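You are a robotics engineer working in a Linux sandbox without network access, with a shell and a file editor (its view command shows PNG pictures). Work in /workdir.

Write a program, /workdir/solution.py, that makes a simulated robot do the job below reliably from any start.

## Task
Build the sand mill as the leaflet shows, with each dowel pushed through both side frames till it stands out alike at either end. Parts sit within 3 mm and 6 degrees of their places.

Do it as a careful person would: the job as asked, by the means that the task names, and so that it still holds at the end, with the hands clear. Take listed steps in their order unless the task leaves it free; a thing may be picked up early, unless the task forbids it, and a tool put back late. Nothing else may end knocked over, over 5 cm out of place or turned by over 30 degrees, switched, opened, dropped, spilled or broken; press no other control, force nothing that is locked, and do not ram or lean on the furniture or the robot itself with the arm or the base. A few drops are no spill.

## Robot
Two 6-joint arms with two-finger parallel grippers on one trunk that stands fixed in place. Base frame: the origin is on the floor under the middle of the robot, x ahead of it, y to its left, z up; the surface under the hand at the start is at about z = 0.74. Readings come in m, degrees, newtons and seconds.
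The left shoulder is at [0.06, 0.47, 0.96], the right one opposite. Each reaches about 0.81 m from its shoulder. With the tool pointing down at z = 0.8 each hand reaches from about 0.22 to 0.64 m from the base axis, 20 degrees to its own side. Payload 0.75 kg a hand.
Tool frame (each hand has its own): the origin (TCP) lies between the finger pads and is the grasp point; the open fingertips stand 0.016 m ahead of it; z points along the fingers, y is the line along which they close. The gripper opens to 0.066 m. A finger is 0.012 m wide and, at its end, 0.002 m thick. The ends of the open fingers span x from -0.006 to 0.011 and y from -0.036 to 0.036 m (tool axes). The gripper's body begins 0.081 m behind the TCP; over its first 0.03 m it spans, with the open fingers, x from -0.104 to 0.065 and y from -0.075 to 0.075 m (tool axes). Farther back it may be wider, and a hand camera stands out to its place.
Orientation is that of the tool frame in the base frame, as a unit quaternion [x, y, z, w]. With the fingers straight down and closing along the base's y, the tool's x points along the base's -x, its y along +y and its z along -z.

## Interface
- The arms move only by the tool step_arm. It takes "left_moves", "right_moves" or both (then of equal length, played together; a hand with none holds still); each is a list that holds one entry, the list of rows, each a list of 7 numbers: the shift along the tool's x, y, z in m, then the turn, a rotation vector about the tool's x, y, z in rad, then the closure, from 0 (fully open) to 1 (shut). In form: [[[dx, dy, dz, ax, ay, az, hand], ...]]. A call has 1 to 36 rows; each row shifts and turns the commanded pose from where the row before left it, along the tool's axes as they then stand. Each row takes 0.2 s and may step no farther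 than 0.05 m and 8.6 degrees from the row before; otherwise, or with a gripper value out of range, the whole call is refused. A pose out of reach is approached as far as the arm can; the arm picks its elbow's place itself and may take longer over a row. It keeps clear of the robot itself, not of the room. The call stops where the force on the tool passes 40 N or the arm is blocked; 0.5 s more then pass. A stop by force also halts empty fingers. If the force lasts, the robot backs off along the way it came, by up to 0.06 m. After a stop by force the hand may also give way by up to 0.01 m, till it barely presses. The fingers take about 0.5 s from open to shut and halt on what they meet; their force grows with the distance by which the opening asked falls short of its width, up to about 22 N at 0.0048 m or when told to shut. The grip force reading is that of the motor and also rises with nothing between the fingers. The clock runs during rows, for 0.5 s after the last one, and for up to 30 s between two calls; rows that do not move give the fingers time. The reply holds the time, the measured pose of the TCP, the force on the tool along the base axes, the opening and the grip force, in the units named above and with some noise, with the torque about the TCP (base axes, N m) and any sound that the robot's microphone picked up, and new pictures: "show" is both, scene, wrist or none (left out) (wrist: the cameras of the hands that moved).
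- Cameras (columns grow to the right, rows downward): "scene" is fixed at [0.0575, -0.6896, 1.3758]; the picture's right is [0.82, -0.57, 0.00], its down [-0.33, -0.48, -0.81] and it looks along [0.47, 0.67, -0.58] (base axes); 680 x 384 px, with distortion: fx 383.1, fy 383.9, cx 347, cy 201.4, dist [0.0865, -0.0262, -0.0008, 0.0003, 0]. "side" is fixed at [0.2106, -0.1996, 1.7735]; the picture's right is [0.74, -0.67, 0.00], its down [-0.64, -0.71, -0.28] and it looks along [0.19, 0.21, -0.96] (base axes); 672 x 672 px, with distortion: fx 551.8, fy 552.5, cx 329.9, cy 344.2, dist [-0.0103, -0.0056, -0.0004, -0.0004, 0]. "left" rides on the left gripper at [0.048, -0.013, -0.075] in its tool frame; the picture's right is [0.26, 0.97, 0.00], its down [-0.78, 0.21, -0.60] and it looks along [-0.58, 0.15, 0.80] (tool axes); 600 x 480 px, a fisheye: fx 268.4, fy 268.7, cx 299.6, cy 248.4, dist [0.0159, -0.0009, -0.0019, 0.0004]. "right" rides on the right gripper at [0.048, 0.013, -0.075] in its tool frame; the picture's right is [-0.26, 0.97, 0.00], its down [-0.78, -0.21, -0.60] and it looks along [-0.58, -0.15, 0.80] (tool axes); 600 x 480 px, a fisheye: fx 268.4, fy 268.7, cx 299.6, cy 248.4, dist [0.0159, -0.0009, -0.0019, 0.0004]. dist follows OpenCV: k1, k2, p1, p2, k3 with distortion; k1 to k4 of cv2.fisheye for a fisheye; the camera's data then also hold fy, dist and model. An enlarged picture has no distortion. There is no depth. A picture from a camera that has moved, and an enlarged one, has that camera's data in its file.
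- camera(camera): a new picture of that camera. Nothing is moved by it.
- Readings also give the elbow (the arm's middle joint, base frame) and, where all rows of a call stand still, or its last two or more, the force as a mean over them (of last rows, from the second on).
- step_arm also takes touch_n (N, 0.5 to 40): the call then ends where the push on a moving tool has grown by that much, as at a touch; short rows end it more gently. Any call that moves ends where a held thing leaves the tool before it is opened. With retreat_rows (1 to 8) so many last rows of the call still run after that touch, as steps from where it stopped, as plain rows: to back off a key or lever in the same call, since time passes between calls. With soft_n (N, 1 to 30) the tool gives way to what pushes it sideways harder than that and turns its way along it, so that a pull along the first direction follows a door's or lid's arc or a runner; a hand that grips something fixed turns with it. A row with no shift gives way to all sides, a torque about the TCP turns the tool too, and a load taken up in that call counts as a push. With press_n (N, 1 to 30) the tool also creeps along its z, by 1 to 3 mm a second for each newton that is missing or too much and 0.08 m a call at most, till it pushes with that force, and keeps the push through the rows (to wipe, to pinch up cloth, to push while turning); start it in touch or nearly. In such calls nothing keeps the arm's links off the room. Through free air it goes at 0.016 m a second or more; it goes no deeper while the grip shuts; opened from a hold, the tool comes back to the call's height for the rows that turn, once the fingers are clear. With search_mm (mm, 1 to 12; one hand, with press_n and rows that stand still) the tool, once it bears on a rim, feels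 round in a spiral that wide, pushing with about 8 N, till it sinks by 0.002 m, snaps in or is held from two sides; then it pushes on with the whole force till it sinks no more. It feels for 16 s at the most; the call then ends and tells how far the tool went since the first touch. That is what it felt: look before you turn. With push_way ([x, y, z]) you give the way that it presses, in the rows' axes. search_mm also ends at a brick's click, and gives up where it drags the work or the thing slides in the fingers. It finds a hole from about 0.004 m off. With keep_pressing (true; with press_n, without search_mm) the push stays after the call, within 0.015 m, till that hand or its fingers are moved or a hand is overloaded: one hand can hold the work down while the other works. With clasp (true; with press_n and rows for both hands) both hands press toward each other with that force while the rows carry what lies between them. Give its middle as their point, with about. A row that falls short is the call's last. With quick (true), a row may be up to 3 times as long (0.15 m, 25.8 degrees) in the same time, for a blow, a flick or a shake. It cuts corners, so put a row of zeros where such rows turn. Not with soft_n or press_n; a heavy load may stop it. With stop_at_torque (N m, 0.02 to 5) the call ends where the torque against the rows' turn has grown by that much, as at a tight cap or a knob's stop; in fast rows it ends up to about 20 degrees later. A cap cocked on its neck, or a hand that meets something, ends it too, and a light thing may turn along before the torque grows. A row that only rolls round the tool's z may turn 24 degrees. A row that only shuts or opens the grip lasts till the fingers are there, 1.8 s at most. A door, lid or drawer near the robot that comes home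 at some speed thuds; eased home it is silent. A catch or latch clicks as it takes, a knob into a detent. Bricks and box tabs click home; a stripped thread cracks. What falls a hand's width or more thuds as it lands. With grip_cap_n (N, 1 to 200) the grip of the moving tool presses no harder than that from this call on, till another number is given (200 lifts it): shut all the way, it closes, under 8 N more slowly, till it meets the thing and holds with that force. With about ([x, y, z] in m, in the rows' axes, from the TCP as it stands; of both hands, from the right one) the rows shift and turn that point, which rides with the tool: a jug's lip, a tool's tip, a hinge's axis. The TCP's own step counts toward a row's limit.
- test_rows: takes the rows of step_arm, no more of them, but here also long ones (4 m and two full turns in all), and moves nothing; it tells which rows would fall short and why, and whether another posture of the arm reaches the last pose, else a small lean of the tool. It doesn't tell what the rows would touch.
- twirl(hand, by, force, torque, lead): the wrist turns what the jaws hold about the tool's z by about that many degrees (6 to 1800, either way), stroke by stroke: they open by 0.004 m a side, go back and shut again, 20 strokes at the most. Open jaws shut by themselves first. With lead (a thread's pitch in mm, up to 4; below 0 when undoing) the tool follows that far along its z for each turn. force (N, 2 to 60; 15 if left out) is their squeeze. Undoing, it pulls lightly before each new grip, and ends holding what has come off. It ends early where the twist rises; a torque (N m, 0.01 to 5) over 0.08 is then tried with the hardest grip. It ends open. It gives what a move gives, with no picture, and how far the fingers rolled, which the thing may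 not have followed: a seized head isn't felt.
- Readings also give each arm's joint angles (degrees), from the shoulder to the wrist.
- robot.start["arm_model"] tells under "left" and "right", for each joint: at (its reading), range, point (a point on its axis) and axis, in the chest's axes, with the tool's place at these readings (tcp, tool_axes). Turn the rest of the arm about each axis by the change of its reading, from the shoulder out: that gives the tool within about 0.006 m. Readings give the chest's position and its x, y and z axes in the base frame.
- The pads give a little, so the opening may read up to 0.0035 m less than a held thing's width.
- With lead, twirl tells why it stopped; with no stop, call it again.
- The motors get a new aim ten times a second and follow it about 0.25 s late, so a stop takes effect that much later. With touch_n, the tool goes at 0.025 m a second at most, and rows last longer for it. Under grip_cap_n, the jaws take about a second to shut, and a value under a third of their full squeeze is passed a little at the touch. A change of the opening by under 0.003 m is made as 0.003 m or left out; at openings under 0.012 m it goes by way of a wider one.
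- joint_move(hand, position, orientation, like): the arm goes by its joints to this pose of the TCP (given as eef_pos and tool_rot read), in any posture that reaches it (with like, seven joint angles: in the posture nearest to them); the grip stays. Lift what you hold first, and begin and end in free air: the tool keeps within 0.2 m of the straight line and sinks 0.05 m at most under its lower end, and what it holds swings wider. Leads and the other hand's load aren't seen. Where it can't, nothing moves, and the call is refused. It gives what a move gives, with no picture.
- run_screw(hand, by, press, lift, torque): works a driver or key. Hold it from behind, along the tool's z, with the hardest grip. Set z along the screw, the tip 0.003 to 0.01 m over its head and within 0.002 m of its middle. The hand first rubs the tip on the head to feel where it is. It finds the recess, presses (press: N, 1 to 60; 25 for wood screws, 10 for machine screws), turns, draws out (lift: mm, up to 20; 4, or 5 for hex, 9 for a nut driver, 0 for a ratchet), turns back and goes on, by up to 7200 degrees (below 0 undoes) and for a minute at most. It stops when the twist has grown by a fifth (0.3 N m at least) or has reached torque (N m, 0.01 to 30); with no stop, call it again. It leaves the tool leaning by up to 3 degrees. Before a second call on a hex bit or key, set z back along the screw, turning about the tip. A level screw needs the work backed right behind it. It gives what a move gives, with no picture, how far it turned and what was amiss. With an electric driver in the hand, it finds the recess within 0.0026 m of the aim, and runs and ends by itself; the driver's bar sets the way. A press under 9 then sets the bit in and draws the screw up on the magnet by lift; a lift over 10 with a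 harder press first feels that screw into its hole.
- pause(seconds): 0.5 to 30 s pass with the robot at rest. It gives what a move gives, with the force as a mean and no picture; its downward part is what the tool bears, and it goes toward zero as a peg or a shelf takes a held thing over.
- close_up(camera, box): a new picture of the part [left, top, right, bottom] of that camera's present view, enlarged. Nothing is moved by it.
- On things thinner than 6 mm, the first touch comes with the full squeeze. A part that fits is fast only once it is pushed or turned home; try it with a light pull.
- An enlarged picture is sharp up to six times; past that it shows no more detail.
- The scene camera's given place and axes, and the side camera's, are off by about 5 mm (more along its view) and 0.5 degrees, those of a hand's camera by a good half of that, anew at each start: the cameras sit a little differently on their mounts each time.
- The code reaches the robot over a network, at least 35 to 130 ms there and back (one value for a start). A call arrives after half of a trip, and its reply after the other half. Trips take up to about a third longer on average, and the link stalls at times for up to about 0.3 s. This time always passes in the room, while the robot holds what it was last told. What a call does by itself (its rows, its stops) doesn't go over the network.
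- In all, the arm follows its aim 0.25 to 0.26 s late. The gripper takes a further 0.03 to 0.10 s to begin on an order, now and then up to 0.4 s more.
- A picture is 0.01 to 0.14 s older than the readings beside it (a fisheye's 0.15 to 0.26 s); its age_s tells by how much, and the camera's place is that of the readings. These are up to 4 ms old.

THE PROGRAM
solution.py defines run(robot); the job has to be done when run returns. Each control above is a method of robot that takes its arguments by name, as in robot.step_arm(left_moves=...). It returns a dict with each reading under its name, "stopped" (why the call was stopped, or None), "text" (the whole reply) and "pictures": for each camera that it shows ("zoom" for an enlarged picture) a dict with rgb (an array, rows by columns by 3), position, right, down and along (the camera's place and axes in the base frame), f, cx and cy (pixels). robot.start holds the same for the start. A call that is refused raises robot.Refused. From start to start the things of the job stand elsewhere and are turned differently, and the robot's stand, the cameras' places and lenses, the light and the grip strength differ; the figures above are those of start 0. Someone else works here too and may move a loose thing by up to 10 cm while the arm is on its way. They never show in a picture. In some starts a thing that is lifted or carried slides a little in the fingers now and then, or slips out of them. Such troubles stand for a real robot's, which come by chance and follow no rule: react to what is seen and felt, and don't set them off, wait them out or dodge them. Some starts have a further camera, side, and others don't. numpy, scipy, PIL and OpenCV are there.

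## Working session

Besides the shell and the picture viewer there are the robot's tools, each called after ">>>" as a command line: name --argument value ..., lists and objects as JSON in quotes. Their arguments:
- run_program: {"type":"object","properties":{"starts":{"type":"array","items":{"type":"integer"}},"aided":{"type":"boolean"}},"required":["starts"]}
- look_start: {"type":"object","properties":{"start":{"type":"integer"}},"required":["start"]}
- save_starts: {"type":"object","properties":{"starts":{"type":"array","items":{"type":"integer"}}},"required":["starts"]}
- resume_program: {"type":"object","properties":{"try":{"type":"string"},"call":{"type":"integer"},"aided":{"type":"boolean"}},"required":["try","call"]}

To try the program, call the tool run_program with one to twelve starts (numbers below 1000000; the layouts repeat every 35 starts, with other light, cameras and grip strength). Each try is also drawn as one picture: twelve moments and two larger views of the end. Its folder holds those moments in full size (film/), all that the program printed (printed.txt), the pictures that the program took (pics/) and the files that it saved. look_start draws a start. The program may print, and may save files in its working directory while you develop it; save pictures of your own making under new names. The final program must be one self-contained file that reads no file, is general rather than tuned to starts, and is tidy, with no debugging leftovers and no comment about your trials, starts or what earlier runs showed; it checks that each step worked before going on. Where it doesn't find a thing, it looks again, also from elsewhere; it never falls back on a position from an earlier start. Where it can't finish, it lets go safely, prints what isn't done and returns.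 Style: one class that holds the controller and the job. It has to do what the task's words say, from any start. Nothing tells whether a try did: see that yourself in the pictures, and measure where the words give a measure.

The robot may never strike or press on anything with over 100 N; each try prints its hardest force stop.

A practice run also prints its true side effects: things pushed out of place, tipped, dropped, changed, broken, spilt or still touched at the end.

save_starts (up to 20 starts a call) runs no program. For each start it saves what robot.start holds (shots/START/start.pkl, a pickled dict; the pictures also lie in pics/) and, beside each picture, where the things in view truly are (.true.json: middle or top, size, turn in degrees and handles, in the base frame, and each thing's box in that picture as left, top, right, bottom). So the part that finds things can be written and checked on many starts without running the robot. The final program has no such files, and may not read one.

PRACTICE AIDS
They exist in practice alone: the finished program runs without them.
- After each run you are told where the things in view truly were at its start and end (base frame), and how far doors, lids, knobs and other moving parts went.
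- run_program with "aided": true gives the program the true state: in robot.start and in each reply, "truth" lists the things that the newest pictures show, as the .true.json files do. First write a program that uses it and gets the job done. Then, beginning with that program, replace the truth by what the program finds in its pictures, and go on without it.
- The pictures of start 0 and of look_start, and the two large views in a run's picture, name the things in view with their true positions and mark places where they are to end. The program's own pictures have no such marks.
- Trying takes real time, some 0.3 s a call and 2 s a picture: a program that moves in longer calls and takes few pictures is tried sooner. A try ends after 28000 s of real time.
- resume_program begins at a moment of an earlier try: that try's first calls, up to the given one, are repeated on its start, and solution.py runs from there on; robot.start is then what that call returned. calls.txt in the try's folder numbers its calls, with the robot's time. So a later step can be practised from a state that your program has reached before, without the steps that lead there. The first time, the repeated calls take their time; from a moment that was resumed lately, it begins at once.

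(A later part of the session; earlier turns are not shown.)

```bash
cd /workdir && cat src/g_plan.py src/d_holds.py src/f_sight2.py
```

```text
    # ------------------------------------------------------------ finding room

    def things(self, but=(), held_by=None):
        """The shapes of all that stands on the table, and of what that hand holds."""
        return [(SHAPES[kind], self.place(name)) for name, kind in self.kind.items()
                if name not in but and (self.parent[name] not in HANDS or self.parent[name] == held_by)]

    def obstacles(self, hand=None, but=(), more=()):
        """Boxes around the furniture and the things, and, for a hand, around the other arm and its load.
        Before the table has been looked over, all is taken to be filled up to a height."""
        shapes = [(FURNITURE, np.eye(4)), *more, *self.things(but, OTHER.get(hand))]
        if hand:
            shapes += [(UNKNOWN, shift(z=self.unknown)), *self.arm_shapes(OTHER[hand])]
        return boxes_of(shapes)

    def gaps(self, hand, q, boxes, opening=None):
        """For each posture, how near the arm comes to the boxes: as it is now, or empty and opened so far."""
        balls, load = hand_balls(hand, self.opening[hand] if opening is None else opening), self.held(hand)
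        if load and opening is None:
            points = apply(self.local[load], SHAPES[self.kind[load]]["points"])
            balls = np.vstack([balls, np.c_[points, np.zeros(len(points))]])
        _, elbow, wrist, T = chain(q + self.offsets[hand])
        forearm = elbow[..., None, :] + np.linspace(0, 0.85, 6)[:, None] * (wrist - elbow)[..., None, :]
        points = apply(self.place(hand + " stand"), np.concatenate([apply(T, balls[:, :3]), forearm], -2))
        return (box_gaps(points, boxes) - np.r_[balls[:, 3], [0.04] * 6]).min(-1)

    def risk(self, points):
        """What it would cost if a load slipped at these points: from high up, by the table's edge, or onto the mill."""
        edge = (points[..., :2] @ self.table[:, :2].T + self.table[:, 2]).max(-1)
        risk = 4 * np.clip(1 + edge / 0.1, 0, 2) ** 2 + np.maximum(points[..., 2] - TABLE_TOP, 0) / 0.12
        if self.fitted:
            beside = (np.abs(apply(inv(self.place("base")), points)[..., :2]) - [0.1, 0.055]).max(-1)
            risk += 3 * np.clip(1 - beside / 0.05, 0, 1)
        return risk

    def load_risk(self, hand, q):
        name = self.held(hand)
        if name is None:
            return np.zeros(q.shape[:-1])
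        return self.risk(apply(self.tool(hand, q) @ self.local[name], SHAPES[self.kind[name]]["points"].mean(0)))

    def waypoints(self, hand, ends, count):
        """Postures that a way between two might lead by: near either one, or somewhere between them."""
        tools = self.tool(hand, ends)
        up, back = np.array([(25, 0), (50, 0), (90, 0), (150, 0), (0, 50), (50, 70)]).T[..., None]
        near = (shift(z=up) @ tools @ shift(z=-back)).reshape(-1, 4, 4)
        share = np.clip(self.dice.uniform(-0.4, 1.4, (2, count, 1)), 0, 1)
        mixed = ends[0] + share[0] * (ends[1] - ends[0])
        mixed += self.dice.normal(0, 1, (count, 6)) * self.dice.uniform(0, 1, (count, 1)) * [20, 10, 15, 15, 15, 30] * DEG
        places = tools[0, :3, 3] + share[1] * (tools[1] - tools[0])[:3, 3] + self.dice.normal(0, 0.06, (count, 3)) * [1, 1, 0]
        places[:, 2] += self.dice.uniform(0, 0.25, count)
        turned = pose(places, self.tool(hand, mixed)[:, :3, :3])
        mixed[:, 1] -= self.dice.uniform(5, 50, count) * DEG
        nodes = np.vstack([self.joints(hand, np.concatenate([near, turned])), mixed[:count // 2], PARKED[hand]])
        return nodes[np.isfinite(strain(nodes))]

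    def route(self, hand, goal, rounds=3):
        """Postures to go by, so that the arm keeps its distance all the way; None if none are found.
        Close to either end it may be as near to things as it is there."""
        boxes, ends = self.obstacles(hand), np.array([self.q[hand], goal])
        tools, room = self.tool(hand, ends), self.gaps(hand, ends, boxes)

        def clear(q):
            apart = norm((self.tool(hand, q)[:, None] - tools)[..., :3, :] @ [0.05, 0.05, 0.05, 1])
            return ((self.gaps(hand, q, boxes) > (room - 2 * MM + slope * apart).min(1).clip(max=clearance))
                    & (self.load_risk(hand, q) < self.load_risk(hand, ends).max() + daring))

        for count, slope, clearance, daring in ((70, 0.15, CLEARANCE, 4), (140, 0.08, 18 * MM, 5), (220, 0.03, 14 * MM, 30))[:rounds]:
            nodes = self.waypoints(hand, ends, count)
            nodes = np.vstack([ends, nodes[clear(nodes)]])
            lengths, middles = (np.abs(nodes - nodes[:, None]) * [3, 3, 2, 1, 1, 1]).max(-1) + 0.5, (nodes + nodes[:, None]) / 2
            risk, centres = self.load_risk(hand, middles), forward(middles)[..., :3, 3]
            costs = lengths * (1 + risk + (risk.diagonal() + risk.diagonal()[:, None]) / 2)
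            places = centres.diagonal().T
            samples, checked = np.float32([centres, (centres + places) / 2, (centres + places[:, None]) / 2]), set()
            for _ in range(count):
                distances, before = dijkstra(costs, indices=1, return_predecessors=True)
                if np.isinf(distances[0]):
                    break
                stops = [0]
                while stops[-1] != 1:
                    stops.append(before[stops[-1]])
                legs = {*zip(stops, stops[1:])}
                for a, b in legs - checked:
                    path = between(nodes[a], nodes[b], int(lengths[a, b] * 12))
                    blocked = path[~clear(path)]
                    if len(blocked):
                        # Other legs that lead past the same place are likely to be blocked too.
                        near = norm(samples - np.float32(forward(blocked[len(blocked) // 2])[:3, 3])).min(0)
                        costs *= 1 + 0.5 * np.exp(-(near / 0.05) ** 2)
                        costs[a, b] = costs[b, a] = np.inf
                    else:
                        checked.add((a, b))
                if legs <= checked:
                    return nodes[stops[1:]]
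        return None

    def efforts(self, hand, tools, widths, extra, boxes, away):
        """The cost of working at each tool pose: with open fingers from behind, and laden along `away`."""
        backs = tools @ shift(z=-np.array([0, 20, 60]).reshape((3,) + (1,) * (tools.ndim - 2)))
        q = self.joints(hand, np.concatenate([backs, (pose(backing(tools, away)) @ tools)[None]]))
        cost = strain(q).mean(0) + extra + 0.6 * (1 + tools[..., 2, 2])
        cost[~(np.abs(q - q[0]).max((0, -1)) < 40 * DEG) | (backs[2, ..., 2, 3] < TABLE_TOP + 0.02)] = np.inf
        cost[cost > np.sort(cost, None)[:1500][-1]] = np.inf
        widths = np.broadcast_to(widths, cost.shape)
        for width in np.unique(widths[np.isfinite(cost)]):
            some = np.isfinite(cost) & (widths == width)
            gap = self.gaps(hand, q[:, some], boxes, min(width + SLACK, FULL_OPENING)).min(0)
            cost[some] += np.where(gap > 0.5 * MM, 2 * np.maximum(1 - gap / (6 * MM), 0) ** 2, np.inf)
        return cost

    def worth(self, name, targets, away, hands=HANDS, extra=0):
        """For each hand and hold, the cost of putting the part at the best of these targets."""
        kind = self.kind[name]
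        holds, boxes = HOLDS[kind], self.obstacles(but=[name])
        tools = targets[:, None, None] @ symmetries(kind)[:, None] @ holds["tool"]
        extra = np.reshape(extra, (-1, 1, 1)) + holds["cost"]
        return {hand: self.efforts(hand, tools, holds["width"], extra + (0 if hand in hands else np.inf), boxes, away)
                .min((0, 1)) for hand in HANDS}

    def passes(self, kind, giver, tool, width, value):
        """The cost of each hold (symmetry by hold) for the hand that takes over from one at that tool pose."""
        holds, boxes = HOLDS[kind], boxes_of(hand_shapes(giver, tool, width + SLACK))
        tools = symmetries(kind, 15)[:, None] @ holds["tool"]
        cost = np.zeros(tools.shape[:2]) + value + holds["cost"] / 2
        for j in np.flatnonzero(np.isfinite(value)):
            balls = hand_balls(OTHER[giver], min(holds["width"][j] + SLACK, FULL_OPENING))
            gap = (box_gaps(apply(tools[:, j], balls[:, :3]), boxes) - balls[:, 3]).min(-1)
            cost[:, j] += np.where(gap > 12 * MM, 4 + 2 * np.maximum(1 - gap / 0.05, 0), np.inf)
        return cost

    def with_passes(self, kind, value, rounds):
        """The worth of each hold if the part may be passed from hand to hand first."""
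        holds = HOLDS[kind]
        for _ in range(rounds):
            value = {hand: np.minimum(value[hand], holds["cost"] + [self.passes(kind, hand, tool, width, value[OTHER[hand]]).min()
                                                                    for tool, width in zip(holds["tool"], holds["width"])])
                     for hand in HANDS}
        return value

    def best_grasp(self, name, value, hands):
        """The cost, the hand, the hold and the tool's pose (in the part's axes), and how far that is askew."""
        kind = self.kind[name]
        holds, boxes = HOLDS[kind], self.obstacles()
        best = (np.inf, None, None, None, None)
        for skew in range(0, 37, 6):
            if best[0] < skew / 3 + min(value[hand].min() for hand in hands):
                break
            reaches = holds["width"] / 2 * np.sin(skew * DEG) < 16.5 - holds["pad"][:, 2] / MM
            penalty = np.where(reaches, skew / 3, np.inf)
            askew = pose(holds["pad"]) @ about(0, sorted({skew, -skew}))[:, None] @ pose(-holds["pad"])
            grasps = (symmetries(kind)[:, None] @ holds["tool"])[:, None] @ askew
            for hand in hands:
                cost = self.efforts(hand, self.place(name) @ grasps, holds["width"], value[hand] + penalty, boxes, LIFT * Z)
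                i, k, j = np.unravel_index(cost.argmin(), cost.shape)
                if cost[i, k, j] < best[0]:
                    best = (cost[i, k, j], hand, j, grasps[i, k, j], askew[k, j])
        return best


# ---------------------------------------------------------------- ways to hold the parts

SLACK = 14


def pinches(points, closing, way, width, bite, tilts, cost=0.0, rolls=(0, 180)):
    """Holds that close along an axis on one of these points. The fingers come along the given way, or
    tilted about that axis, and their tips reach past the point by the bite."""
    axes = pose(turn=np.column_stack([np.cross(closing, way), closing, way]))
    pad = np.array([3.5, 0, 16 - bite])
    return [(shift(*point) @ axes @ about(1, tilt) @ about(2, roll) @ shift(*-pad), width, pad * MM, cost)
            for point in points for tilt in tilts for roll in rolls]


def hold_set(kind, holds, axis=None, flip=None):
    """Keeps the holds in which the hand is clear of the part. A round part has an axis; flip is an axis
    about which half a turn leaves the part as it was."""
    own = boxes_of([(SHAPES[kind], np.eye(4))])
    kept = []
    for hold in holds:
        balls = hand_balls("left", min(hold[1] + SLACK, FULL_OPENING))
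        if (box_gaps(apply(hold[0], balls[:, :3]), own) - balls[:, 3]).min() > 1.5 * MM:
            kept.append(hold)
    return dict(zip(("tool", "width", "pad", "cost"), map(np.array, zip(*kept))), axis=axis, flip=flip)


def symmetries(kind, step=10):
    holds = HOLDS[kind]
    turns = np.eye(4)[None] if holds["axis"] is None else about(holds["axis"], np.arange(0, 360, step))
    return turns if holds["flip"] is None else np.concatenate([turns, turns @ about(holds["flip"], 180)])


def wheel_holds(kind):
    return hold_set(kind, pinches([(0, 0, 22)], Y, -Z, 38, 6, [0], rolls=[0])
                    + pinches([(0, -16, 0)], X, Y, 56, 8, (0, 20, 40), 1), axis=1, flip=2)


def cup_holds(kind, height, bite):
    return hold_set(kind, pinches([(0, 0, height)], X, -Z, 54, bite, range(0, 181, 15)), axis=2)


# The dowel's first hold is the one that it is pushed in with: at its very end, the camera facing its tip.
HOLDS = {
    "base": hold_set("base", pinches([(0, 37.8, -5)], Y, -Z, 36.4, 4, range(-45, 46, 15))
                     + pinches([(-25, 37.8, -5), (25, 37.8, -5)], Y, -Z, 36.4, 4, range(-45, 46, 15), 1.5)
                     + pinches([(78.3, 0, -5)], X, -Z, 47.4, 4, range(-45, 46, 15), 1.5), flip=2),
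    "tray": hold_set("tray", pinches([(0, 0, 19)], Y, -Z, 38, 5, range(-60, 61, 15))
                     + pinches([(-32, 0, 21), (32, 0, 21)], Y, -Z, 38, 5, range(-60, 61, 30), 1)
                     + pinches([(52.7, 0, 23)], X, -Z, 2.6, 5, range(-45, 46, 15), 2)
                     + pinches([(-32, 0, 8), (32, 0, 8)], Y, Z, 38, 5, (-30, 0, 30), 1)
                     + pinches([(-32, 16, 13.5), (32, 16, 13.5)], Z, -Y, 27, 5, (-30, 0, 30), 1), flip=2),
    "frame": hold_set("frame", pinches([(-10, 0, 90)], Y, -Z, 6, 8, range(-30, 46, 15))
                      + pinches([(-42, 0, 92), (10, 0, 52)], Y, -Z, 6, 8, range(-30, 46, 15), 1)
                      + pinches([(-74, 0, 120), (74, 0, 120), (-74, 0, 60), (74, 0, 60)], Y, -Z, 6, 8, range(-90, 91, 45), 2)
                      + [hold for way in (Y, -Y) for hold in pinches([(5, 0, 51.5)], Z, way, 31, 1.5, (-20, 0, 20), 5)
                         + pinches([(74, 0, 90)], X, way, 32, 1.5, (-20, 0, 20), 6)]),
    "deck": hold_set("deck", pinches([(0, 0, 3)], Y, -Z, 54, 6, range(-45, 46, 15))
                     + pinches([(-25, 0, 3), (25, 0, 3)], Y, -Z, 54, 6, range(-45, 46, 15), 1)
                     + pinches([(-14, 22, 3), (-14, -22, 3)], Y, -Z, 10.5, 4, (-20, 0, 20), 2)
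                     + [hold for way in (Z, -Z) for hold in
                        pinches([(-28, 0, 3), (0, 0, 3), (28, 0, 3)], Y, way, 54, 1.5, (0,), 4)]),
    "dowel": hold_set("dowel", pinches([(0, -40.5, 0)], X, -Z, 10, 6.5, [57], rolls=[0])
                      + pinches([(0, 12, 0)], X, -Z, 10, 5, range(-30, 31, 15), 0.3)
                      + pinches([(0, 40, 0)], X, -Z, 10, 5, range(-30, 31, 15), 0.6)
                      + pinches([(0, 25, 0)], X, -Z, 10, 3, range(-30, 31, 15), 1), axis=1, flip=2),
    "yellow": wheel_holds("yellow"), "red": wheel_holds("red"),
    "hopper": cup_holds("hopper", 36, 6), "sieve": cup_holds("sieve", 14, 4)}
# The poses of the tool whose shut fingertips touch the middle of a dowel's end.
FINGERTIPS = shift(y=-48) @ pose(turn=HOLDS["dowel"]["tool"][0, :3, :3]) @ about(1, [0, -20, -10, 10]) @ shift(-8, 0, -16)
# A dowel is gripped till it is about so many millimetres short of its place.
SHORT = 10
PUSHING = shift(y=-SHORT) @ HOLDS["dowel"]["tool"][0]
HUB_REACH = 2.5


def straddles(xs, middle, height, opening):
    """Braces from above with open fingers: the tool's pose on the base, for a push along its y; the opening; a cost."""
    return [(shift(x, middle, height) @ about(1, tilt) @ about(0, 180) @ about(2, roll) @ shift(-3.5, 0, -16), opening, 0)
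            for x in xs for tilt in range(-30, 31, 15) for roll in (0, 180)]


def props():
    """Braces with shut fingertips against the posts of the far frame."""
    tools = pointing(*np.array(np.meshgrid((-130, -110, -90, -70, -50), (60, 80), (0, 90, 180, 270))).reshape(3, -1))
    foremost = apply(tools, block(-5.5, 5.5, -2, 2, 0, 0))[..., 1].min(1)
    return [(shift(x, 28 - y, 116) @ tool @ shift(-3.5, 0, -16), 0, 2) for x in (-74, 74) for tool, y in zip(tools, foremost)]


# Bare frames are held by two tabs, each with one finger; once the deck joins them, one touch holds both.
BRACES = {decked: [np.array(column) for column in zip(*braces)] for decked, braces in (
    (False, straddles((-74, 74), 6, 157, 45.6)), (True, straddles((-35, 0, 35), -5.3, 139, FULL_OPENING) + props()))}

    # ------------------------------------------------------------ searching

    def upright(self, T, mm, degrees):
        """A spread that is given in the room's axes, in those of a thing at that pose."""
        change = adjoint(pose(turn=T[:3, :3].T))
        return change @ spread(mm, degrees) @ change.T

    def snap(self, hand):
        """A picture, kept together with the readings that go with it."""
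        picture = self.develop(hand, self.robot.camera(camera=hand)["pictures"][hand])
        return dict(picture, reply=self.reply, eye=self.place(hand + " camera"))

    def revisit(self, views):
        """Goes through earlier pictures, with the arms thought back to where they were."""
        present = self.reply
        for view in views:
            self.take(view["reply"])
            view["eye"] = self.place(view["hand"] + " camera")
            view["tilt"] = np.sqrt(np.trace(self.doubt(view["hand"] + " camera")[3:, 3:]) / 2) / DEG + 0.5
            yield view
        self.take(present)

    def verify(self, views, kind, poses, beside, loose):
        """Fits a part's edges near each of these poses. For the best pose: the evidence, the pose, and each view's fit."""
        def fit_in(view, T):
            back, tilt, far = inv(view["eye"]), view["tilt"] + 2 * loose, 15 if kind == "leaflet" else 3
            screens = view["screens"] + [(form["solids"], back @ place, 0.3 * MM) for form, place in beside]
            return fit(view, SHAPES[kind], back @ T, self.upright(T, np.add((far, far, 2), 2 * tilt), (tilt, tilt, 5)), screens)

        tried = [(T, [fit_in(view, T) for view in views]) for T in poses]
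        evidence = [sum(map(support, fits)) for _, fits in tried]
        return max(evidence), *tried[np.argmax(evidence)]

    def seek(self, views, kind, loose=False):
        """Searches pictures for a thing, or for a holder with its load: as it is laid out or, if loose, lying any way.
        Gives the evidence, the pose, and what verify says of each part."""
        members, best = LOADS.get(kind, [(kind, VARIANTS.get(kind, np.eye(4)[None]))]), (0, None, None)
        for rest, turn, materials in RESTING[kind][:None if loose else 1]:
            for view in self.revisit(views):
                view["screens"] = self.screens(view["hand"], view["eye"])
                alike = [(SHAPES[other]["solids"], inv(view["eye"]) @ self.place(name), 3 * MM)
                         for name, other in self.kind.items() if {*RESTING[other][0][2]} & {*materials}]
                colour, taken = suits(view, materials) - 0.4, covered(view, view["screens"])
                view["colour"] = np.where(covered(view, alike) | off_table(view, self.table), 0,
                                          np.where(taken, colour.clip(0), colour))
                view["table"] = np.where(taken, 0, 0.4 * (suits(view, [TABLE]) - 0.6))
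            shapes = [(SHAPES[part], rest @ poses[0]) for part, poses in LOADS.get(kind, ())] + [(SHAPES[kind], rest)]
            for merit, T in sightings(views, shapes, turn, self.table, self.obstacles(), self.dice):
                placed = [(form, T @ local) for form, local in shapes]
                checks = [self.verify(views, part, T @ rest @ poses, placed[:k] + placed[k + 1:], loose)
                          for k, (part, poses) in enumerate(members)]
                evidence = merit * sum(max(check[0], 0) for check in checks)
                say('   sighting',kind,'%.1f m%.2f'%(evidence,merit),mmdeg(T)[[0,1,5]],turn)
                if evidence > best[0]:
                    best = (evidence, T @ rest, checks)
        return best

    def adopt(self, views, kind, T, checks, loose=False):
        """Takes what seek has found into the filter."""
        name, tilt = self.missing(kind)[0], 0.15 + 3 * (loose or kind in VARIANTS)
        T = T if kind in LOADS else checks[0][1]
        doubt = self.upright(T, (40, 40, 2.5 * tilt), (tilt, tilt, 20)) + spread(0, (0, 10 * (kind in WHEELS), 0))
        self.add(name, None, T, doubt, kind)
        for (part, _), (evidence, place, fits) in zip(LOADS.get(kind, [(kind, None)]), checks):
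            member = name
            if kind in LOADS:
                if evidence < 1 or not self.missing(part):
                    continue
                member = self.missing(part)[0]
                self.add(member, name, inv(T) @ place, spread((0.7, 1.5, 0.5), 0.6), part)
            order = np.argsort([-support(found) for found in fits])
            for k, view in enumerate(self.revisit([views[k] for k in order])):
                if k:
                    self.match(view, member)
                else:
                    self.absorb(member, view["hand"] + " camera", fits[order[0]])
            self.attach(member, None)
            say('FOUND',member,mmdeg(self.place(member)),round(evidence,1))

    def missing(self, *kinds):
        return [name for kind in kinds for name in NAMES.get(kind, [kind]) if name not in self.kind]

    def overview(self, hand, x, y, tilt, distance):
        tool = shift(x, y * SIDE[hand], TABLE_TOP / MM) @ pointing(0, tilt, 180) @ shift(z=-distance)
        self.step_aside(OTHER[hand])
        self.go(hand, self.joints(hand, tool))

    def survey(self):
        """Looks over the table, and again from other places while something is missing.
        The base comes first: its pictures tell how the cameras really point."""
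        views, loose = [], bool(self.kind)
        self.empty_hands()
        for attempt in range(3):
            for hand in HANDS:
                for x, y, tilt, distance in OVERVIEWS:
                    if attempt:
                        self.watch(hand, np.array([x * MM, y * MM * SIDE[hand], TABLE_TOP]), [])
                    else:
                        self.overview(hand, x, y, tilt, distance)
                    views.append(self.snap(hand))
            if self.missing("base"):
                (evidence, *found), view = max(((self.seek([view], "base"), view) for view in views), key=lambda v: v[0][0])
                if evidence < EVIDENCE:
                    continue
                self.adopt([view], "base", *found)
            for view in self.revisit(sorted(views, key=lambda view: norm((view["eye"] - self.place("base"))[:3, 3]))):
                self.match(view, "base")
            bare = sum(bare_table(view, view["eye"]) for view in self.revisit(views))
            self.table = ConvexHull(GROUND[bare > 0][:, :2]).equations
            say('TABLE',GROUND[bare>0].min(0),GROUND[bare>0].max(0))
            for kind in RESTING:
                while self.missing(kind):
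                    evidence, *found = self.seek(views[-16:], kind, loose)
                    if evidence < EVIDENCE:
                        break
                    self.adopt(views[-16:], kind, *found, loose)
            if not self.missing("leaflet", *HOLDS):
                break
            loose = True
        if self.missing(*HOLDS):
            raise Failure(f"the {self.missing(*HOLDS)[0]} can't be found")
        self.unknown = 0

    def find(self, name):
        """Looks for a part that isn't where it was thought to be: around that place first, then everywhere."""
        kind, last, views = name.split()[0], self.place(name), []
        if name not in self.fitted:
            self.kind.pop(name, None)
        focus = np.r_[last[:2, 3], TABLE_TOP]
        free = sorted((hand for hand in HANDS if not self.held(hand)), key=lambda hand: -SIDE[hand] * focus[1])
        for hand in (free * 2)[:1] * 2 + free * 2:
            if not self.watch(hand, focus, []):
                continue
            views.append(self.snap(hand))
            evidence, *found = self.seek(views, kind, True) if len(views) % 2 == 0 else (0,)
            if evidence > 2 * EVIDENCE:
                self.fitted.pop(name, None)
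                self.kind.pop(name, None)
                self.adopt(views, kind, *found, True)
                break
        if name not in self.kind:
            self.survey()
        if name == "base":
            self.orient_base(last)

    def orient_base(self, like):
        if (inv(like) @ self.place("base"))[0, 0] < 0:
            self.turn_round("base")

    def review(self):
        """Sees from above whether the base and the parts that stand about are still where they were."""
        names = ["base", *self.standing()]
        seen = []
        for hand in HANDS:
            self.overview(hand, *OVERVIEWS[0])
            seen.append(self.look(hand, *names))
        for name, results in zip(names, zip(*seen)):
            if False in results and True not in results:
                self.find(name)

    def standing(self):
        return [name for name in ("tray", "hopper", "sieve", *WHEELS) if name in self.kind and self.parent[name] is None]
```

```bash
cd /workdir && cat src/d_arm.py && cat dev/harness.py dev/x_all.py dev/sub.py dev/log.sh
```

```text
# ---------------------------------------------------------------- the arms

HANDS = ("left", "right")
OTHER = {"left": "right", "right": "left"}
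SIDE = {"left": 1, "right": -1}
JOINT_SIGNS = {"left": np.array([-1, 1, 1, -1, 1, -1]), "right": np.ones(6)}
# The range that is used: inside the stops, and clear of a straight elbow and a straight wrist.
JOINT_LOW = np.array([-170, -99, 22, -170, 15, -170]) * DEG
JOINT_HIGH = np.array([170, 66, 170, 170, 121, 170]) * DEG
UPPER_ARM, FOREARM, HAND = np.array([0.05955, 0, 0.3]), 0.3, 0.1997
FULL_OPENING = 66
PARKED = {hand: np.array([15 * SIDE[hand], -45, 115, 0, 75, 0]) * DEG for hand in HANDS}
COMPLIANCE = np.array([0.2, 0.165, 0.143, 0.5, 0.5, 0.5]) * DEG


def chain(q):
    """Each joint's axes, the elbow, the wrist and the tool's pose, all seen from the shoulder."""
    turns = [spin(2, q[..., 0])]
    for joint, axis in enumerate((1, 1, 2, 1, 2), 1):
        turns.append(turns[-1] @ spin(axis, q[..., joint]))
    elbow = turns[1] @ UPPER_ARM
    wrist = elbow + FOREARM * turns[2][..., 2]
    return turns, elbow, wrist, pose(wrist + HAND * turns[5][..., 2], turns[5])


def forward(q):
    return chain(q)[3]


def jacobian(q):
    """How the tool moves, in its own axes, with each joint."""
    turns, elbow, wrist, T = chain(q)
    axes = np.array([turn[:, axis] for turn, axis in zip(turns, (2, 1, 1, 2, 1, 2))])
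    levers = T[:3, 3] - np.array([0 * elbow, 0 * elbow, elbow, wrist, wrist, wrist])
    return np.c_[np.cross(axes, levers) @ T[:3, :3], axes @ T[:3, :3]].T


def backward(T):
    """The posture for a pose of the tool; not a number where the arm is too short."""
    wrist = T[..., :3, 3] - HAND * T[..., :3, 2]
    upper, kink = norm(UPPER_ARM), np.arctan2(UPPER_ARM[0], UPPER_ARM[2])
    cosine = (norm(wrist) ** 2 - upper ** 2 - FOREARM ** 2) / (2 * upper * FOREARM)
    bend = np.arccos(np.where(np.abs(cosine) < 1, cosine, np.nan))
    waist = np.arctan2(wrist[..., 1], wrist[..., 0])
    shoulder = (np.arctan2(norm(wrist[..., :2]), wrist[..., 2]) - kink
                - np.arctan2(FOREARM * np.sin(bend), upper + FOREARM * np.cos(bend)))
    M = spin(1, -shoulder - bend - kink) @ spin(2, -waist) @ T[..., :3, :3]
    return np.stack([waist, shoulder, bend + kink, np.arctan2(M[..., 1, 2], M[..., 0, 2]),
                     np.arccos(np.clip(M[..., 2, 2], -1, 1)), np.arctan2(M[..., 2, 1], -M[..., 2, 0])], -1)


def strain(q):
    """A cost that grows toward the ends of the joints' range; infinite beyond them."""
    room = np.nan_to_num(np.minimum(q - JOINT_LOW, JOINT_HIGH - q), nan=-1)
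    near = np.maximum(1 - room / (np.array([20, 12, 25, 25, 20, 25]) * DEG), 0)
    return np.where(room.min(-1) < 0, np.inf, (near ** 2).sum(-1))


def aims_for(q, way):
    """The poses to ask for, so that the soft joints, which sag and stick, come to these postures going that way."""
    turns, elbow, wrist, T = chain(q)
    weights = ((elbow / 2, 7.8, 2), ((elbow + wrist) / 2, 6.9, 4), (0.55 * wrist + 0.45 * T[..., :3, 3], 7.8, 6))
    torque = np.zeros(q.shape)
    for joint, (axis, pivot) in enumerate(((1, 0), (1, elbow), (2, wrist), (1, wrist)), 1):
        for place, weight, joints in weights:
            if joint < joints:
                torque[..., joint] -= weight * np.cross(turns[joint][..., axis], place - pivot)[..., 2]
    friction = (np.abs(torque) * [0, 0.118, 0.11, 0, 0, 0] + [0.16, 0.03, 0.03, 0.13, 0.2, 0.12]) * DEG
    return forward(q - torque * COMPLIANCE + way * friction)


def finger_section(depth):
    """Across a finger, that many millimetres behind its tip: x from and to, y from and to."""
    half, middle = np.interp(depth, (0, 66, 74), (5.5, 27.5, 19)), np.interp(depth, (0, 66), (3.5, 0.5))
    return middle - half, middle + half, 0.1 * min(depth, 66), np.interp(depth, (0, 49, 66), (2, 23.6, 25.5))


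def finger_balls():
    balls = []
    for depth in (1.5, 5, 10, 16, 24, 34, 46, 60, 76):
        x0, x1, y0, y1 = finger_section(depth)
        radius = (y1 - y0) / 2
        count = 1 + int(np.ceil((x1 - x0 - 2 * radius) / (radius + 4)))
        balls += [(x, y0 + radius, 16 - depth, radius) for x in np.linspace(x0 + radius, x1 - radius, count)]
    return np.array(balls)


def finger_shape(sign):
    depths = (0, 20, 49, 66, 88)
    return shape([], [np.vstack([block(*finger_section(d), 16 - d, 16 - d) for d in ends]) * [1, sign, 1]
                      for ends in zip(depths, depths[1:])])


def palm_shape(sign):
    return shape([], [block(-20, 20, -75, 75, -100, -73), block(47, 66, -10 - 13 * sign, 10 - 13 * sign, -95, -75),
                      block(-104, -55, -21, 21, -133, -90), block(-55, 0, -15, 15, -135, -105),
                      block(-30, 30, -32, 32, -220, -100)])


FINGER_BALLS = finger_balls()
FINGERS = {sign: finger_shape(sign) for sign in (1, -1)}
PALMS = {hand: palm_shape(SIDE[hand]) for hand in HANDS}
LINK = shape([], [block(-30, 45, -35, 35, -20, 300)])
FURNITURE = shape([], [block(100, 1100, -900, 900, 700, 740), block(-200, 172, -620, 620, 770, 835),
                       block(-40, 140, 380, 560, 835, 1000), block(-40, 140, -560, -380, 835, 1000)])
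SITE = shape([], [block(-132, 132, -86, 86, -18, 170)])
UNKNOWN = shape([], [block(200, 1100, -900, 900, 500, 740)])


def hand_balls(hand, opening):
    """Balls (x, y, z, radius; tool axes, metres) that fill the gripper, opened that many millimetres."""
    finger = FINGER_BALLS + [0, opening / 2, 0, 0]
    palm = [(x, y, -87, 16) for x in (-7, 7) for y in np.linspace(-62, 62, 7)]
    palm += [(x, y, z, 14) for x in (-91, -68) for y in (-9, 9) for z in (-103, -120)]
    palm += [(56, -13 * SIDE[hand], -85, 16), (33, 0, -88, 9), (-40, 0, -122, 17)]
    palm += [(0, 0, z, 36) for z in (-128, -165, -200)]
    return np.vstack([finger, finger * [1, -1, 1, 1], palm]) * MM


def box_gaps(points, boxes):
    """The distance of each point from the nearest of the boxes (negative inside)."""
    poses, sizes = boxes
    flat = points.reshape(-1, 3).astype(np.float32)
    low, high = flat.min(0), flat.max(0)
    reach = (np.abs(poses[:, :3, :3]) @ sizes[:, :3, None])[..., 0] + 0.08
    near = ((poses[:, :3, 3] + reach > low) & (poses[:, :3, 3] - reach < high)).all(1)
    gaps = np.full(len(flat), 0.08, np.float32)
    for back, (a, b, c, radius) in zip(inv(poses[near]).astype(np.float32), sizes[near].astype(np.float32)):
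        x, y, z = np.abs(back[:3, :3] @ flat.T + back[:3, 3:])
        x, y, z = x - (a - radius), y - (b - radius), z - c
        side = np.hypot(np.maximum(x, 0), np.maximum(y, 0)) + np.minimum(np.maximum(x, y), 0) - radius
        np.minimum(gaps, np.hypot(np.maximum(side, 0), np.maximum(z, 0)) + np.minimum(np.maximum(side, z), 0), gaps)
    return gaps.reshape(points.shape[:-1])


def boxes_of(shapes):
    return np.concatenate([T @ form["boxes"] for form, T in shapes]), np.concatenate([form["sizes"] for form, _ in shapes])


def joined(*boxes):
    return tuple(map(np.concatenate, zip(*boxes)))


def hand_shapes(hand, tool, opening):
    return [*((FINGERS[s], tool @ shift(y=s * opening / 2)) for s in (1, -1)), (PALMS[hand], tool)]


def pace(path, speed=1.0):
    """The running length of a path of postures, in rows at that share of the full speed."""
    T = forward(path)
    steps = np.maximum(norm(np.diff(T[:, :3, 3], axis=0)) / 0.036, np.abs(np.diff(path, axis=0)).max(1) / (8 * DEG))
    steps = np.maximum(steps, norm(log(inv(T[:-1]) @ T[1:])[:, 3:]) / (7 * DEG))
    return np.r_[0, np.cumsum(steps)] / speed


def resample(path, lengths, at):
    return np.stack([np.interp(at, lengths, joint) for joint in path.T], -1)


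def between(a, b, count):
    return a + np.linspace(0, 1, count)[:, None] * (b - a)


def straight(A, B, count):
    """Poses along the straight line from A to B."""
    share = np.linspace(0, 1, count)[:, None]
    turn = Rotation.from_rotvec(share * log(inv(A) @ B)[3:]).as_matrix()
    return pose(A[:3, 3] + share * (B - A)[:3, 3], A[:3, :3] @ turn)


def pointing(azimuth, tilt, roll):
    """The tool leaning from straight down toward an azimuth; at roll 0 its camera is on the upper side."""
    return about(2, azimuth) @ about(1, -np.asarray(tilt)) @ about(0, 180) @ about(2, roll)


def backing(tool, line):
    """The vector along that line which leads back from the tool."""
    return line * -np.sign(tool[..., :3, 2] @ line)[..., None]
import pickle, os, sys, time, json, traceback
sys.path[:0]=['/workdir','/workdir/dev']
exec(open('/workdir/dev/truth.py').read())
np.set_printoptions(precision=2,suppress=True,linewidth=200)
def mmdeg(T): return np.round(log(T)/np.r_[[MM]*3,[DEG]*3],1)
class Spy:
    def __init__(s,r): s.r=r;s.start=r.start;s.Refused=r.Refused;s.n=0;s.pic=0;s.t=0;s.truth=[]
    known=[]
    def dog(s,truth):
        for x in truth:
            same=[y for y in s.known if y['name']==x['name']];d=[np.abs(np.subtract(x['centre'],y['centre'])).max() for y in same]
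            if x['name'] in('leaflet',) or x['centre'][2]>0.95 or (d and min(d)<0.0025): continue
            if WATCH and d and min(d)<0.02: s.known.remove(same[int(np.argmin(d))]);say('  MOVED',x['name'],same[int(np.argmin(d))]['centre'],'->',x['centre'],x.get('tilt'))
            s.known.append(x)
    def __getattr__(s,k):
        f=getattr(s.r,k)
        def g(**a):
            s.n+=1;out=f(**a);s.t=out.get('t',s.t)
            if out.get('pictures'): s.pic+=1;s.truth=out.get('truth',[])
            if k=='step_arm' and WATCH: s.dog(s.r.camera(camera='scene').get('truth') or [])
            else: s.dog(out.get('truth') or [])
            if k in('step_arm','joint_move'):
                extra=[l for l in out['text'].split('\n') if not l.startswith(('t:','left_','right_','chest','truth','left joints','right joints')) and l.strip()]
                if extra or out['stopped']: say('  TEXT',out['stopped'],' | '.join(extra)[:300])
            return out
        return g
WATCH=os.path.exists('/workdir/tmp/watch')
LOG=open('log.txt','w');SPY=None;MATCHES=[]
def say(*a):
    print(f'[{SPY.n} {SPY.t:.0f}s]',*a,file=LOG,flush=True)
def wrap(name,after=None):
    f=getattr(SandMill,name)
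    def g(self,*a,**k):
        say(name,*[x for x in a if isinstance(x,(str,int,np.integer,list))and len(str(x))<60]);t=time.process_time()
        out=f(self,*a,**k)
        if after: after(self,out,*a,**k)
        return out
    setattr(SandMill,name,g)
def state(self,out,hand,*a,**k):
    say('   ->',hand,'tcp',self.place(hand)[:3,3]/MM,'open %.1f'%self.opening[hand],'F',self.reply[hand+'_ft_force'],'grip',self.reply[hand+'_finger_force'])
for _n in('go','watch','pick','check_hold','let_go','hand_over','fetch','line_up','push_home','nudge','brace','settle','examine','move','seat','axle','pin','put_aside','survey','find','review','recover','withdraw','clear_site','place_base','finish','resume','lay_down','empty_hands','step_aside'): wrap(_n)
for _n in('grip','press','limit_grip'): wrap(_n,state)
_trim=SandMill.trim
def trim(self,hand,T,*a,**k):
    d=mmdeg(inv(T)@self.place(hand));_trim(self,hand,T,*a,**k);say('  trim',hand,d,'->',mmdeg(inv(T)@self.place(hand)))
SandMill.trim=trim
_match=SandMill.match
def match(self,picture,name):
    cam=picture['hand']+' camera';guess=inv(self.place(cam))@self.place(name);doubt=self.doubt(name,cam)+MODEL_ERROR
    screens=self.screens(picture['hand'],self.place(cam),but=[name])
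    jolt=self.jolt(name);out=_match(self,picture,name);f=self.last_fit
    MATCHES.append(dict(pic=picture['number'],name=name,kind=self.kind[name],guess=guess,doubt=doubt,jolt=jolt,out=out,pose=f and f['pose'],
        screens=[(next(k for k,v in FORMS.items() if v['solids'] is s),T,m) for s,T,m in screens]))
    say(f"  m{len(MATCHES)-1} p{picture['number']} {picture['hand'][0]}{'' if picture.get('model')=='fisheye' else 'z'} {name}: {out}",*([f"{'WIDE' if f.get('jolted') else ''} sh {f['share']:.2f}/{f['weakest']:.2f} n {f['count']} sur {f.get('surprise',0):.0f}",mmdeg(inv(guess)@f['pose'])] if f else []))
    return out
SandMill.match=match
PICS={}
_develop=SandMill.develop
def develop(self,hand,picture):
    out=_develop(self,hand,picture);out['number']=SPY.pic
    PICS[SPY.pic]={k:v for k,v in picture.items() if k!='rgb'}|{'table':self.table_tone[hand],'hand':hand,'eye':self.place(hand+' camera')}
    return out
SandMill.develop=develop
FORMS=dict(SHAPES,f1=FINGERS[1],f2=FINGERS[-1],pl=PALMS['left'],pr=PALMS['right'],link=LINK)
SERVO=[]
_send=SandMill.send
def send(self,aims,**k):
    before=dict(self.q);_send(self,aims,**k)
    for h,p in aims.items(): SERVO.append(dict(n=SPY.n,hand=h,q0=before[h],q1=self.q[h],aims=backward(p),load=self.held(h),by=[f.name for f in traceback.extract_stack() if f.name in('trim','line','go','press','set_opening','send','play')][0]))
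SandMill.send=send
def save(m,tag):
    pickle.dump(({k:v for k,v in m.__dict__.items() if k not in('robot','last_fit','fitted','lens','reply')}|{'fitted':list(m.fitted)},SPY.n,tag),open(f'state_{tag}.pkl','wb'));say('SAVED',tag)
def start_number(): return int(os.getcwd().split('start')[-1].split('_')[0])
def begin(robot):
    global SPY
    SPY=Spy(robot);SPY.dog(robot.start.get('truth') or [])
    if robot.start['t']>0:
        d,SPY.n,tag=pickle.load(open(open('/workdir/tmp/resume.txt').read().strip(),'rb'))
        m=SandMill.__new__(SandMill);m.__dict__.update(d);m.robot=SPY;m.take(robot.start)
        return m,tag
    return SandMill(SPY),None
def steps(m,tag,todo):
    names=[n for n,_ in todo]
    try:
        for n,f in todo[names.index(tag)+1 if tag else 0:]:
            f();save(m,n)
    except Exception as e:
        print('FAILED',repr(e));say(traceback.format_exc())
    pickle.dump(MATCHES,open('matches.pkl','wb'));pickle.dump(SERVO,open('servo.pkl','wb'))
def truth_init(m):
    import tools_layout
    d=os.getcwd();os.chdir('/workdir');P=true_parts(tools_layout.things(int(d.split('start')[-1].split('_')[0])%35));os.chdir(d);n={}
    for kind,T in P:
        n[kind]=n.get(kind,0)+1
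        m.add(kind+(f' {n[kind]}' if kind in('frame','dowel','red') else ''),None,T,spread((1,1,.3),(.3,.3,1)),kind)

def status(m):
    B=inv(m.place('base'));out=[]
    for n,k in m.kind.items():
        if m.carried_by(m.parent[n],'base'):
            T=B@m.place(n);out.append(f"{n} {np.round(T[:3,3]/MM,1)}"+(f" lean {-np.degrees(T[1,2]):.1f}" if k=='frame' else ''))
    say('STATUS',*out)
    if 'truth' not in m.robot.start: return
    t=m.robot.camera(camera='scene').get('truth') or [];b=[x for x in t if x['name']=='mill base']
    if b:
        Bt=inv(pose(b[0]['centre'])@about(2,b[0]['yaw'])@shift(z=9))
        say('TRUTH',*[f"{x['name'][-5:]} {np.round(apply(Bt,x['centre'])/MM)}"+(f" t{x['tilt']}" if 'frame' in x['name'] else '') for x in t if x is not b[0] and 'tray' not in x['name'] and np.abs(apply(Bt,x['centre'])[:2]).max()<.08])
exec(open('/workdir/dev/harness.py').read())
def dump():
    for n,v in(('matches',MATCHES),('pics',PICS),('servo',SERVO)): pickle.dump(v,open(n+'.pkl','wb'))
def checkpoint(name):
    f=getattr(SandMill,name)
    def g(self,*a,**k):
        try: return f(self,*a,**k)
        finally: save(self,f'{SPY.n}_{name}');dump()
    setattr(SandMill,name,g)
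for _n in('survey','place_base','seat','axle','pin','recover'): checkpoint(_n)
def run(robot):
    m,tag=begin(robot)
    try:
        done=m.build();m.finish()
        print('DONE' if done else 'NOT DONE',list(m.fitted),'t',SPY.t,'calls',SPY.n,'cpu',time.process_time())
    except Exception as e:
        print('FAILED',repr(e));say(traceback.format_exc())
    dump()
def sub(f,*pairs):
    s=open(f).read()
    for a,b in zip(pairs[::2],pairs[1::2]):
        assert a in s,(f,a)
        s=s.replace(a,b)
    open(f,'w').write(s)
def cut(f,a,b,new):
    s=open(f).read();i=s.index(a);j=s.index(b,i) if b else len(s)
    open(f,'w').write(s[:i]+new+s[j:])
#!/bin/bash
# log.sh RUN[:START] from_call to_call [grep]
d=$(python3 -c "import sys;sys.path.insert(0,'/workdir/dev');from mont import rundir;print(rundir('$1'))")
grep -v "joints allow" $d/log.txt | awk -v a=${2:-0} -v b=${3:-99999} '{if(substr($1,1,1)=="["){n=substr($1,2)+0}; if(n>=a&&n<=b)print}' | sed -E 's/^\[([0-9]+) [0-9]+s\]/\1/; s/  */ /g; s/\[ /[/g; s/-?0\.([] ])/0\1/g; s/: True//; s/ sur / s/; s/ n / n/; s/ sh / /' | grep -E "${4:-.}" | grep -vE "^[0-9]+ go " | sed 's/np.float64//g; s/\(\.[0-9][0-9]\)[0-9]*/\1/g' | grep -vE '^ ' | cut -c1-${W:-150}
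```

```bash
cd /workdir && cp -r src src_bak_1000 && grep -n "def refit" -A32 src/c_vision.py && grep -n "^RESTING" -A16 src/c_vision2.py && grep -n "^HOLES\|^WHEELS\|^NAMES\|^OVERVIEWS" src/*.py && cat dev/dry.py
```

```text
258:def refit(picture, form, T, doubt, jolt, bodies):
259-    """Like fit; where the result is poor, it looks farther afield and takes what is clearly better."""
260-    def merit(found):
261-        return found["share"] + 0.5 * found["weakest"] - min(found["surprise"], 60) / 150
262-
263-    near = fit(picture, form, T, doubt, bodies)
264-    if near is None or (near["share"] > 0.6 and near["weakest"] > 0.35 and near["surprise"] < 25):
265-        return near
266-    far = max(filter(None, (fit(picture, form, T, doubt + jolt, bodies, seed) for seed in range(3))), key=merit, default=near)
267-    margin = 0.06 + 1.2 / np.sqrt(min(near["count"], far["count"])) * (near["surprise"] < 25)
268-    return dict(far, jolted=True) if far["share"] > 0.5 and merit(far) > merit(near) + margin else near
269-
270-
271-def table_tone(picture, tone, camera):
272-    """The commonest colour among the pixels that look onto the table, the dark gripper aside."""
273-    grid = np.stack(np.meshgrid(np.linspace(0.27, 0.65, 60), np.linspace(-0.5, 0.5, 120), TABLE_TOP), -1).reshape(-1, 3)
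274-    points = apply(inv(camera), grid)
275-    column, row = project(picture, points[in_view(picture, points)]).T.astype(int)
276-    samples = tone[row, column]
277-    samples = samples[samples[:, 2] > np.percentile(samples[:, 2], 90) - 0.6]
278-    some = samples[::max(1, len(samples) // 200)]
279-    close = norm((samples - some[:, None]) / [0.04, 0.04, 0.15]) < 1
280-    return samples[close[close.sum(1).argmax()]].mean(0)
12:RESTING = {
13-    "base": lying([TEAL], (18, 0, 90)), "prop": lying([BLUE], (0, 0, 90)), "rack": lying(WOODS, (0, 0, 90)),
14-    "hopper": lying([ORANGE], (0, 0, 0), (44, 180, 0), (17, 70, 180)),
15-    "sieve": lying([GREEN], (0, 0, 0), (21, 180, 0), (27, 90, 180)),
16-    "yellow": lying([YELLOW], (28, 0, 90), (20, 90, 0)), "red": lying([RED], (28, 0, 90), (20, 90, 0)),
17-    "rest": lying(WOODS, (0, 0, 90)), "cradle": lying(WOODS, (0, 0, 90)),
18-    "leaflet": lying(list(range(1, len(COLOURS))), (10, 0, 30)),
19-    "tray": lying([WHITE], (0, 0, 90), (27, 180, 90), (19, 90, 180)),
20-    "deck": lying([BLUE], (12, 0, 180), (0, 0, 180)) + lying(WOODS, (6, 180, 180)),
21-    "frame": lying(WOODS, (18, 0, 180), (3, 90, 180), (3, -90, 180)),
22-    "dowel": lying(WOODS, (15, 0, 90), (5, 0, 90))}
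23-# Holders are known by what they hold: its kind and the poses that it may have there.
24-LOADS = {"rack": [("frame", shift(0, y, 18) @ about(2, [0, 180])) for y in (-27, 27)],
25-         "rest": [("dowel", shift([x], 0, 15)) for x in (-66, -22, 22, 66)],
26-         "prop": [("deck", shift([0], 0, 12) @ about(2, [0, 180]))]}
27-# What a thing's colours leave open.
28-VARIANTS = {"leaflet": shift(y=[-90, -60, -30, 0, 30, 60, 90]), **dict.fromkeys(WHEELS, about(1, [0, 15, 30]))}
src/b_shapes.py:216:WHEELS = ("yellow", "red")
src/b_shapes.py:217:HOLES = {"low axle": (24, 54), "high axle": (-26, 94), "low pin": (74, 151.8), "high pin": (-74, 151.8)}
src/c_vision2.py:29:NAMES = {"frame": ["frame 1", "frame 2"], "dowel": ["dowel 1", "dowel 2", "dowel 3", "dowel 4"]}
src/c_vision2.py:32:OVERVIEWS = ((345, 60, 5, 315), (640, 80, 36, 440), (640, 380, 36, 440), (345, 420, 5, 315))
"""dry.py LAYOUT.. : the whole job with perfect arms and eyes; env DROP=p drops loads at random"""
import os,sys,traceback,collections
LINES=[]
def say(*a): LINES.append(' '.join(map(str,a)))
exec(open('/workdir/dev/lib.py').read())
np.set_printoptions(precision=1,suppress=True)
def status(m): pass
DROP=float(os.environ.get('DROP',0))
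class Robot(FakeRobot):
    class Refused(Exception): pass
    def pause(s,seconds): return None
class Dry(SandMill):
    def init(m,s):
        m.N=collections.Counter();m.rng=np.random.default_rng(s);m.notes=[];m.width={};n={};m.truth={}
        P=true_parts(layout_things(s%35));kinds=[k for k,_ in P]
        if 'rack' not in kinds:
            F=[T for k,T in P if k=='frame'];P.append(('rack',pose(np.r_[(F[0]+F[1])[:2,3]/2,.74],F[0][:3,:3])))
        if 'prop' not in kinds: P.append(('prop',dict(P)['deck']@shift(z=-12)))
        for kind,T in P:
            n[kind]=n.get(kind,0)+1
            if kind=='red': kind=WHEELS[(n[kind]+s)%2]
            m.add(kind+(f' {n[kind]}' if kind in NAMES else ''),None,T,spread(.5,.5),kind)
        pts=np.vstack([apply(m.place(k),SHAPES[m.kind[k]]['points']) for k in m.kind])
        x0=min(.25,pts[:,0].min()-.015);y0=min(-.58,pts[:,1].min()-.03);y1=max(.58,pts[:,1].max()+.03)
        m.table=ConvexHull([(x,y) for x in(x0,.95) for y in(y0,y1)]).equations;m.unknown=0
        m.add('leaflet',None,shift(pts[:,0].max()/MM+30,m.rng.uniform(-100,100),750),spread(1,1),'leaflet')
        m.reply={h+k:0 for h in HANDS for k in('_ft_force',)}
        for h in HANDS: m.put(h,PARKED[h])
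    def put(m,h,q): m.q[h]=q;m.local[h+' arm']=forward(q)
    def take(m,reply):
        if not hasattr(m,'N'): SandMill.take(m,reply)
    def tick(m,t):
        m.N['t']+=t
        for h in HANDS:
            if m.held(h): m.N['laden']+=t
    def follow(m,hand,path,speed=1.,free=True):
        path=np.vstack([m.q[hand],path]);t=pace(path,speed)[-1]*.2+1.4;m.tick(t);name=m.held(hand)
        if name:
            m.N['risk']+=m.load_risk(hand,path).mean()*t
            c=apply(m.tool(hand,path)@m.local[name],SHAPES[m.kind[name]]['points'].mean(0))
            if not within(m.table,c,0).all(): m.notes.append('off:'+name)
            if t>1.9 and m.rng.random()<DROP and m.N['drops']<5 and 'travel' in [f.name for f in traceback.extract_stack()]:
                k=m.rng.integers(len(path));m.put(hand,path[k]);m.drop(hand,name,c[k])
        m.put(hand,path[-1])
    def drop(m,hand,name,c):
        kind=m.kind[name];ways=RESTING[kind][kind in('frame','deck','dowel'):];ways=ways[:1 if kind=='base' else None]
        i=m.rng.integers(len(ways));m.N['drops']+=1;m.notes.append(f'DROP {name}/{i}')
        for k in range(500):
            T=pose(np.r_[c[:2]+m.rng.normal(0,.02+k*.001,2),TABLE_TOP])@about(2,m.rng.uniform(0,360))@ways[i][0];P=apply(T,SHAPES[kind]['points'])
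            if box_gaps(P,boxes_of(m.things([name]))).min()>.004 and within(m.table,P,.01).all(): break
        m.truth[name]=T;m.opening[hand]=0;raise Setback('the arm stopped: left')
    def find(m,name):
        m.tick(20);m.local[name]=m.truth.pop(name,m.local[name])
    def play(m,paths):
        for h,T in paths.items(): m.put(h,m.joints(h,T[-1]))
    def set_opening(m,hand,opening,rows=2):
        m.tick(.7+.2*rows)
        if opening is not None:
            m.closure[hand]=float(np.clip(1-opening/66,0,1));m.opening[hand]=max(min(opening,66),m.width.get(hand,0)-1 if sys._getframe(1).f_code.co_name=='grip' else 0)
    def grip(m,hand,name,hold,*a):
        m.width[hand]=HOLDS[m.kind[name]]['width'][hold];say('grip',hand,name,hold);m.N['grips']+=1
        if HOLDS[m.kind[name]]['cost'][hold]>=2: m.notes.append(f'{name}#{hold}')
        if m.parent[name] in HANDS: m.notes.append(f'>{name[:2]}{m.place(name)[2,3]/MM-740:.0f}')
        SandMill.grip(m,hand,name,hold,*a)
    def put_aside(m,name,taker=None): m.notes.append('aside:'+name);SandMill.put_aside(m,name,taker)
    def move(m,name,*a):
        if name=='base': m.notes.append('BASE')
        SandMill.move(m,name,*a);m.local[name][2,3]+=.001
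    def limit_grip(m,*a): pass
    def stand_firm(m,*a): pass
    def press(m,*a): pass
    def look(m,hand,*names,**k): m.tick(.3);return [True]*len(names)
    def vagueness(m,name): return 0
    def jostled(m,*a): pass
    def loosen(m,*a): pass
    def learn(m,*a): pass
    def let_go(m,hand,parent,*a,**k):
        name=m.held(hand);SandMill.let_go(m,hand,parent,*a,**k)
        if parent and m.kind[name] not in('dowel',*WHEELS):
            off=log(m.local[name]);m.local[name]=exp(off)
def one(s):
    LINES.clear();t=time.process_time();m=Dry(Robot(pickle.load(open(f'/workdir/shots/{s%35}/start.pkl','rb'))));m.init(s)
    g=globals();g['print']=lambda *a:m.notes.append('!!'+' '.join(map(str,a))[9:]+f'@{len(m.fitted)}')
    try: done=m.build();m.finish()
    except Exception as e: done=traceback.format_exc()[-500:]
    del g['print'];open(f'/workdir/tmp/dry_{s}.txt','w').write('\n'.join(LINES))
    notes=[n.replace('the ','') for k,n in enumerate(m.notes) if not k or (n!=m.notes[k-1] and (n[0]!='!' or n not in m.notes[:k]))][:22]
    return f"{s} {'ok' if done is True else done} {m.holder and m.holder[0]} {mmdeg(m.place('base'))[[0,1,5]].round().astype(int)} t{m.N['t']:.0f} laden{m.N['laden']:.0f} risk{m.N['risk']:.0f} cpu{time.process_time()-t:.0f} "+' '.join(notes)
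if __name__=='__main__':
    from multiprocessing import Pool
    S=[int(a) for a in sys.argv[1:]] or range(35)
    with Pool(2) as p:
        for r in p.imap(one,S): print(r,flush=True)
```

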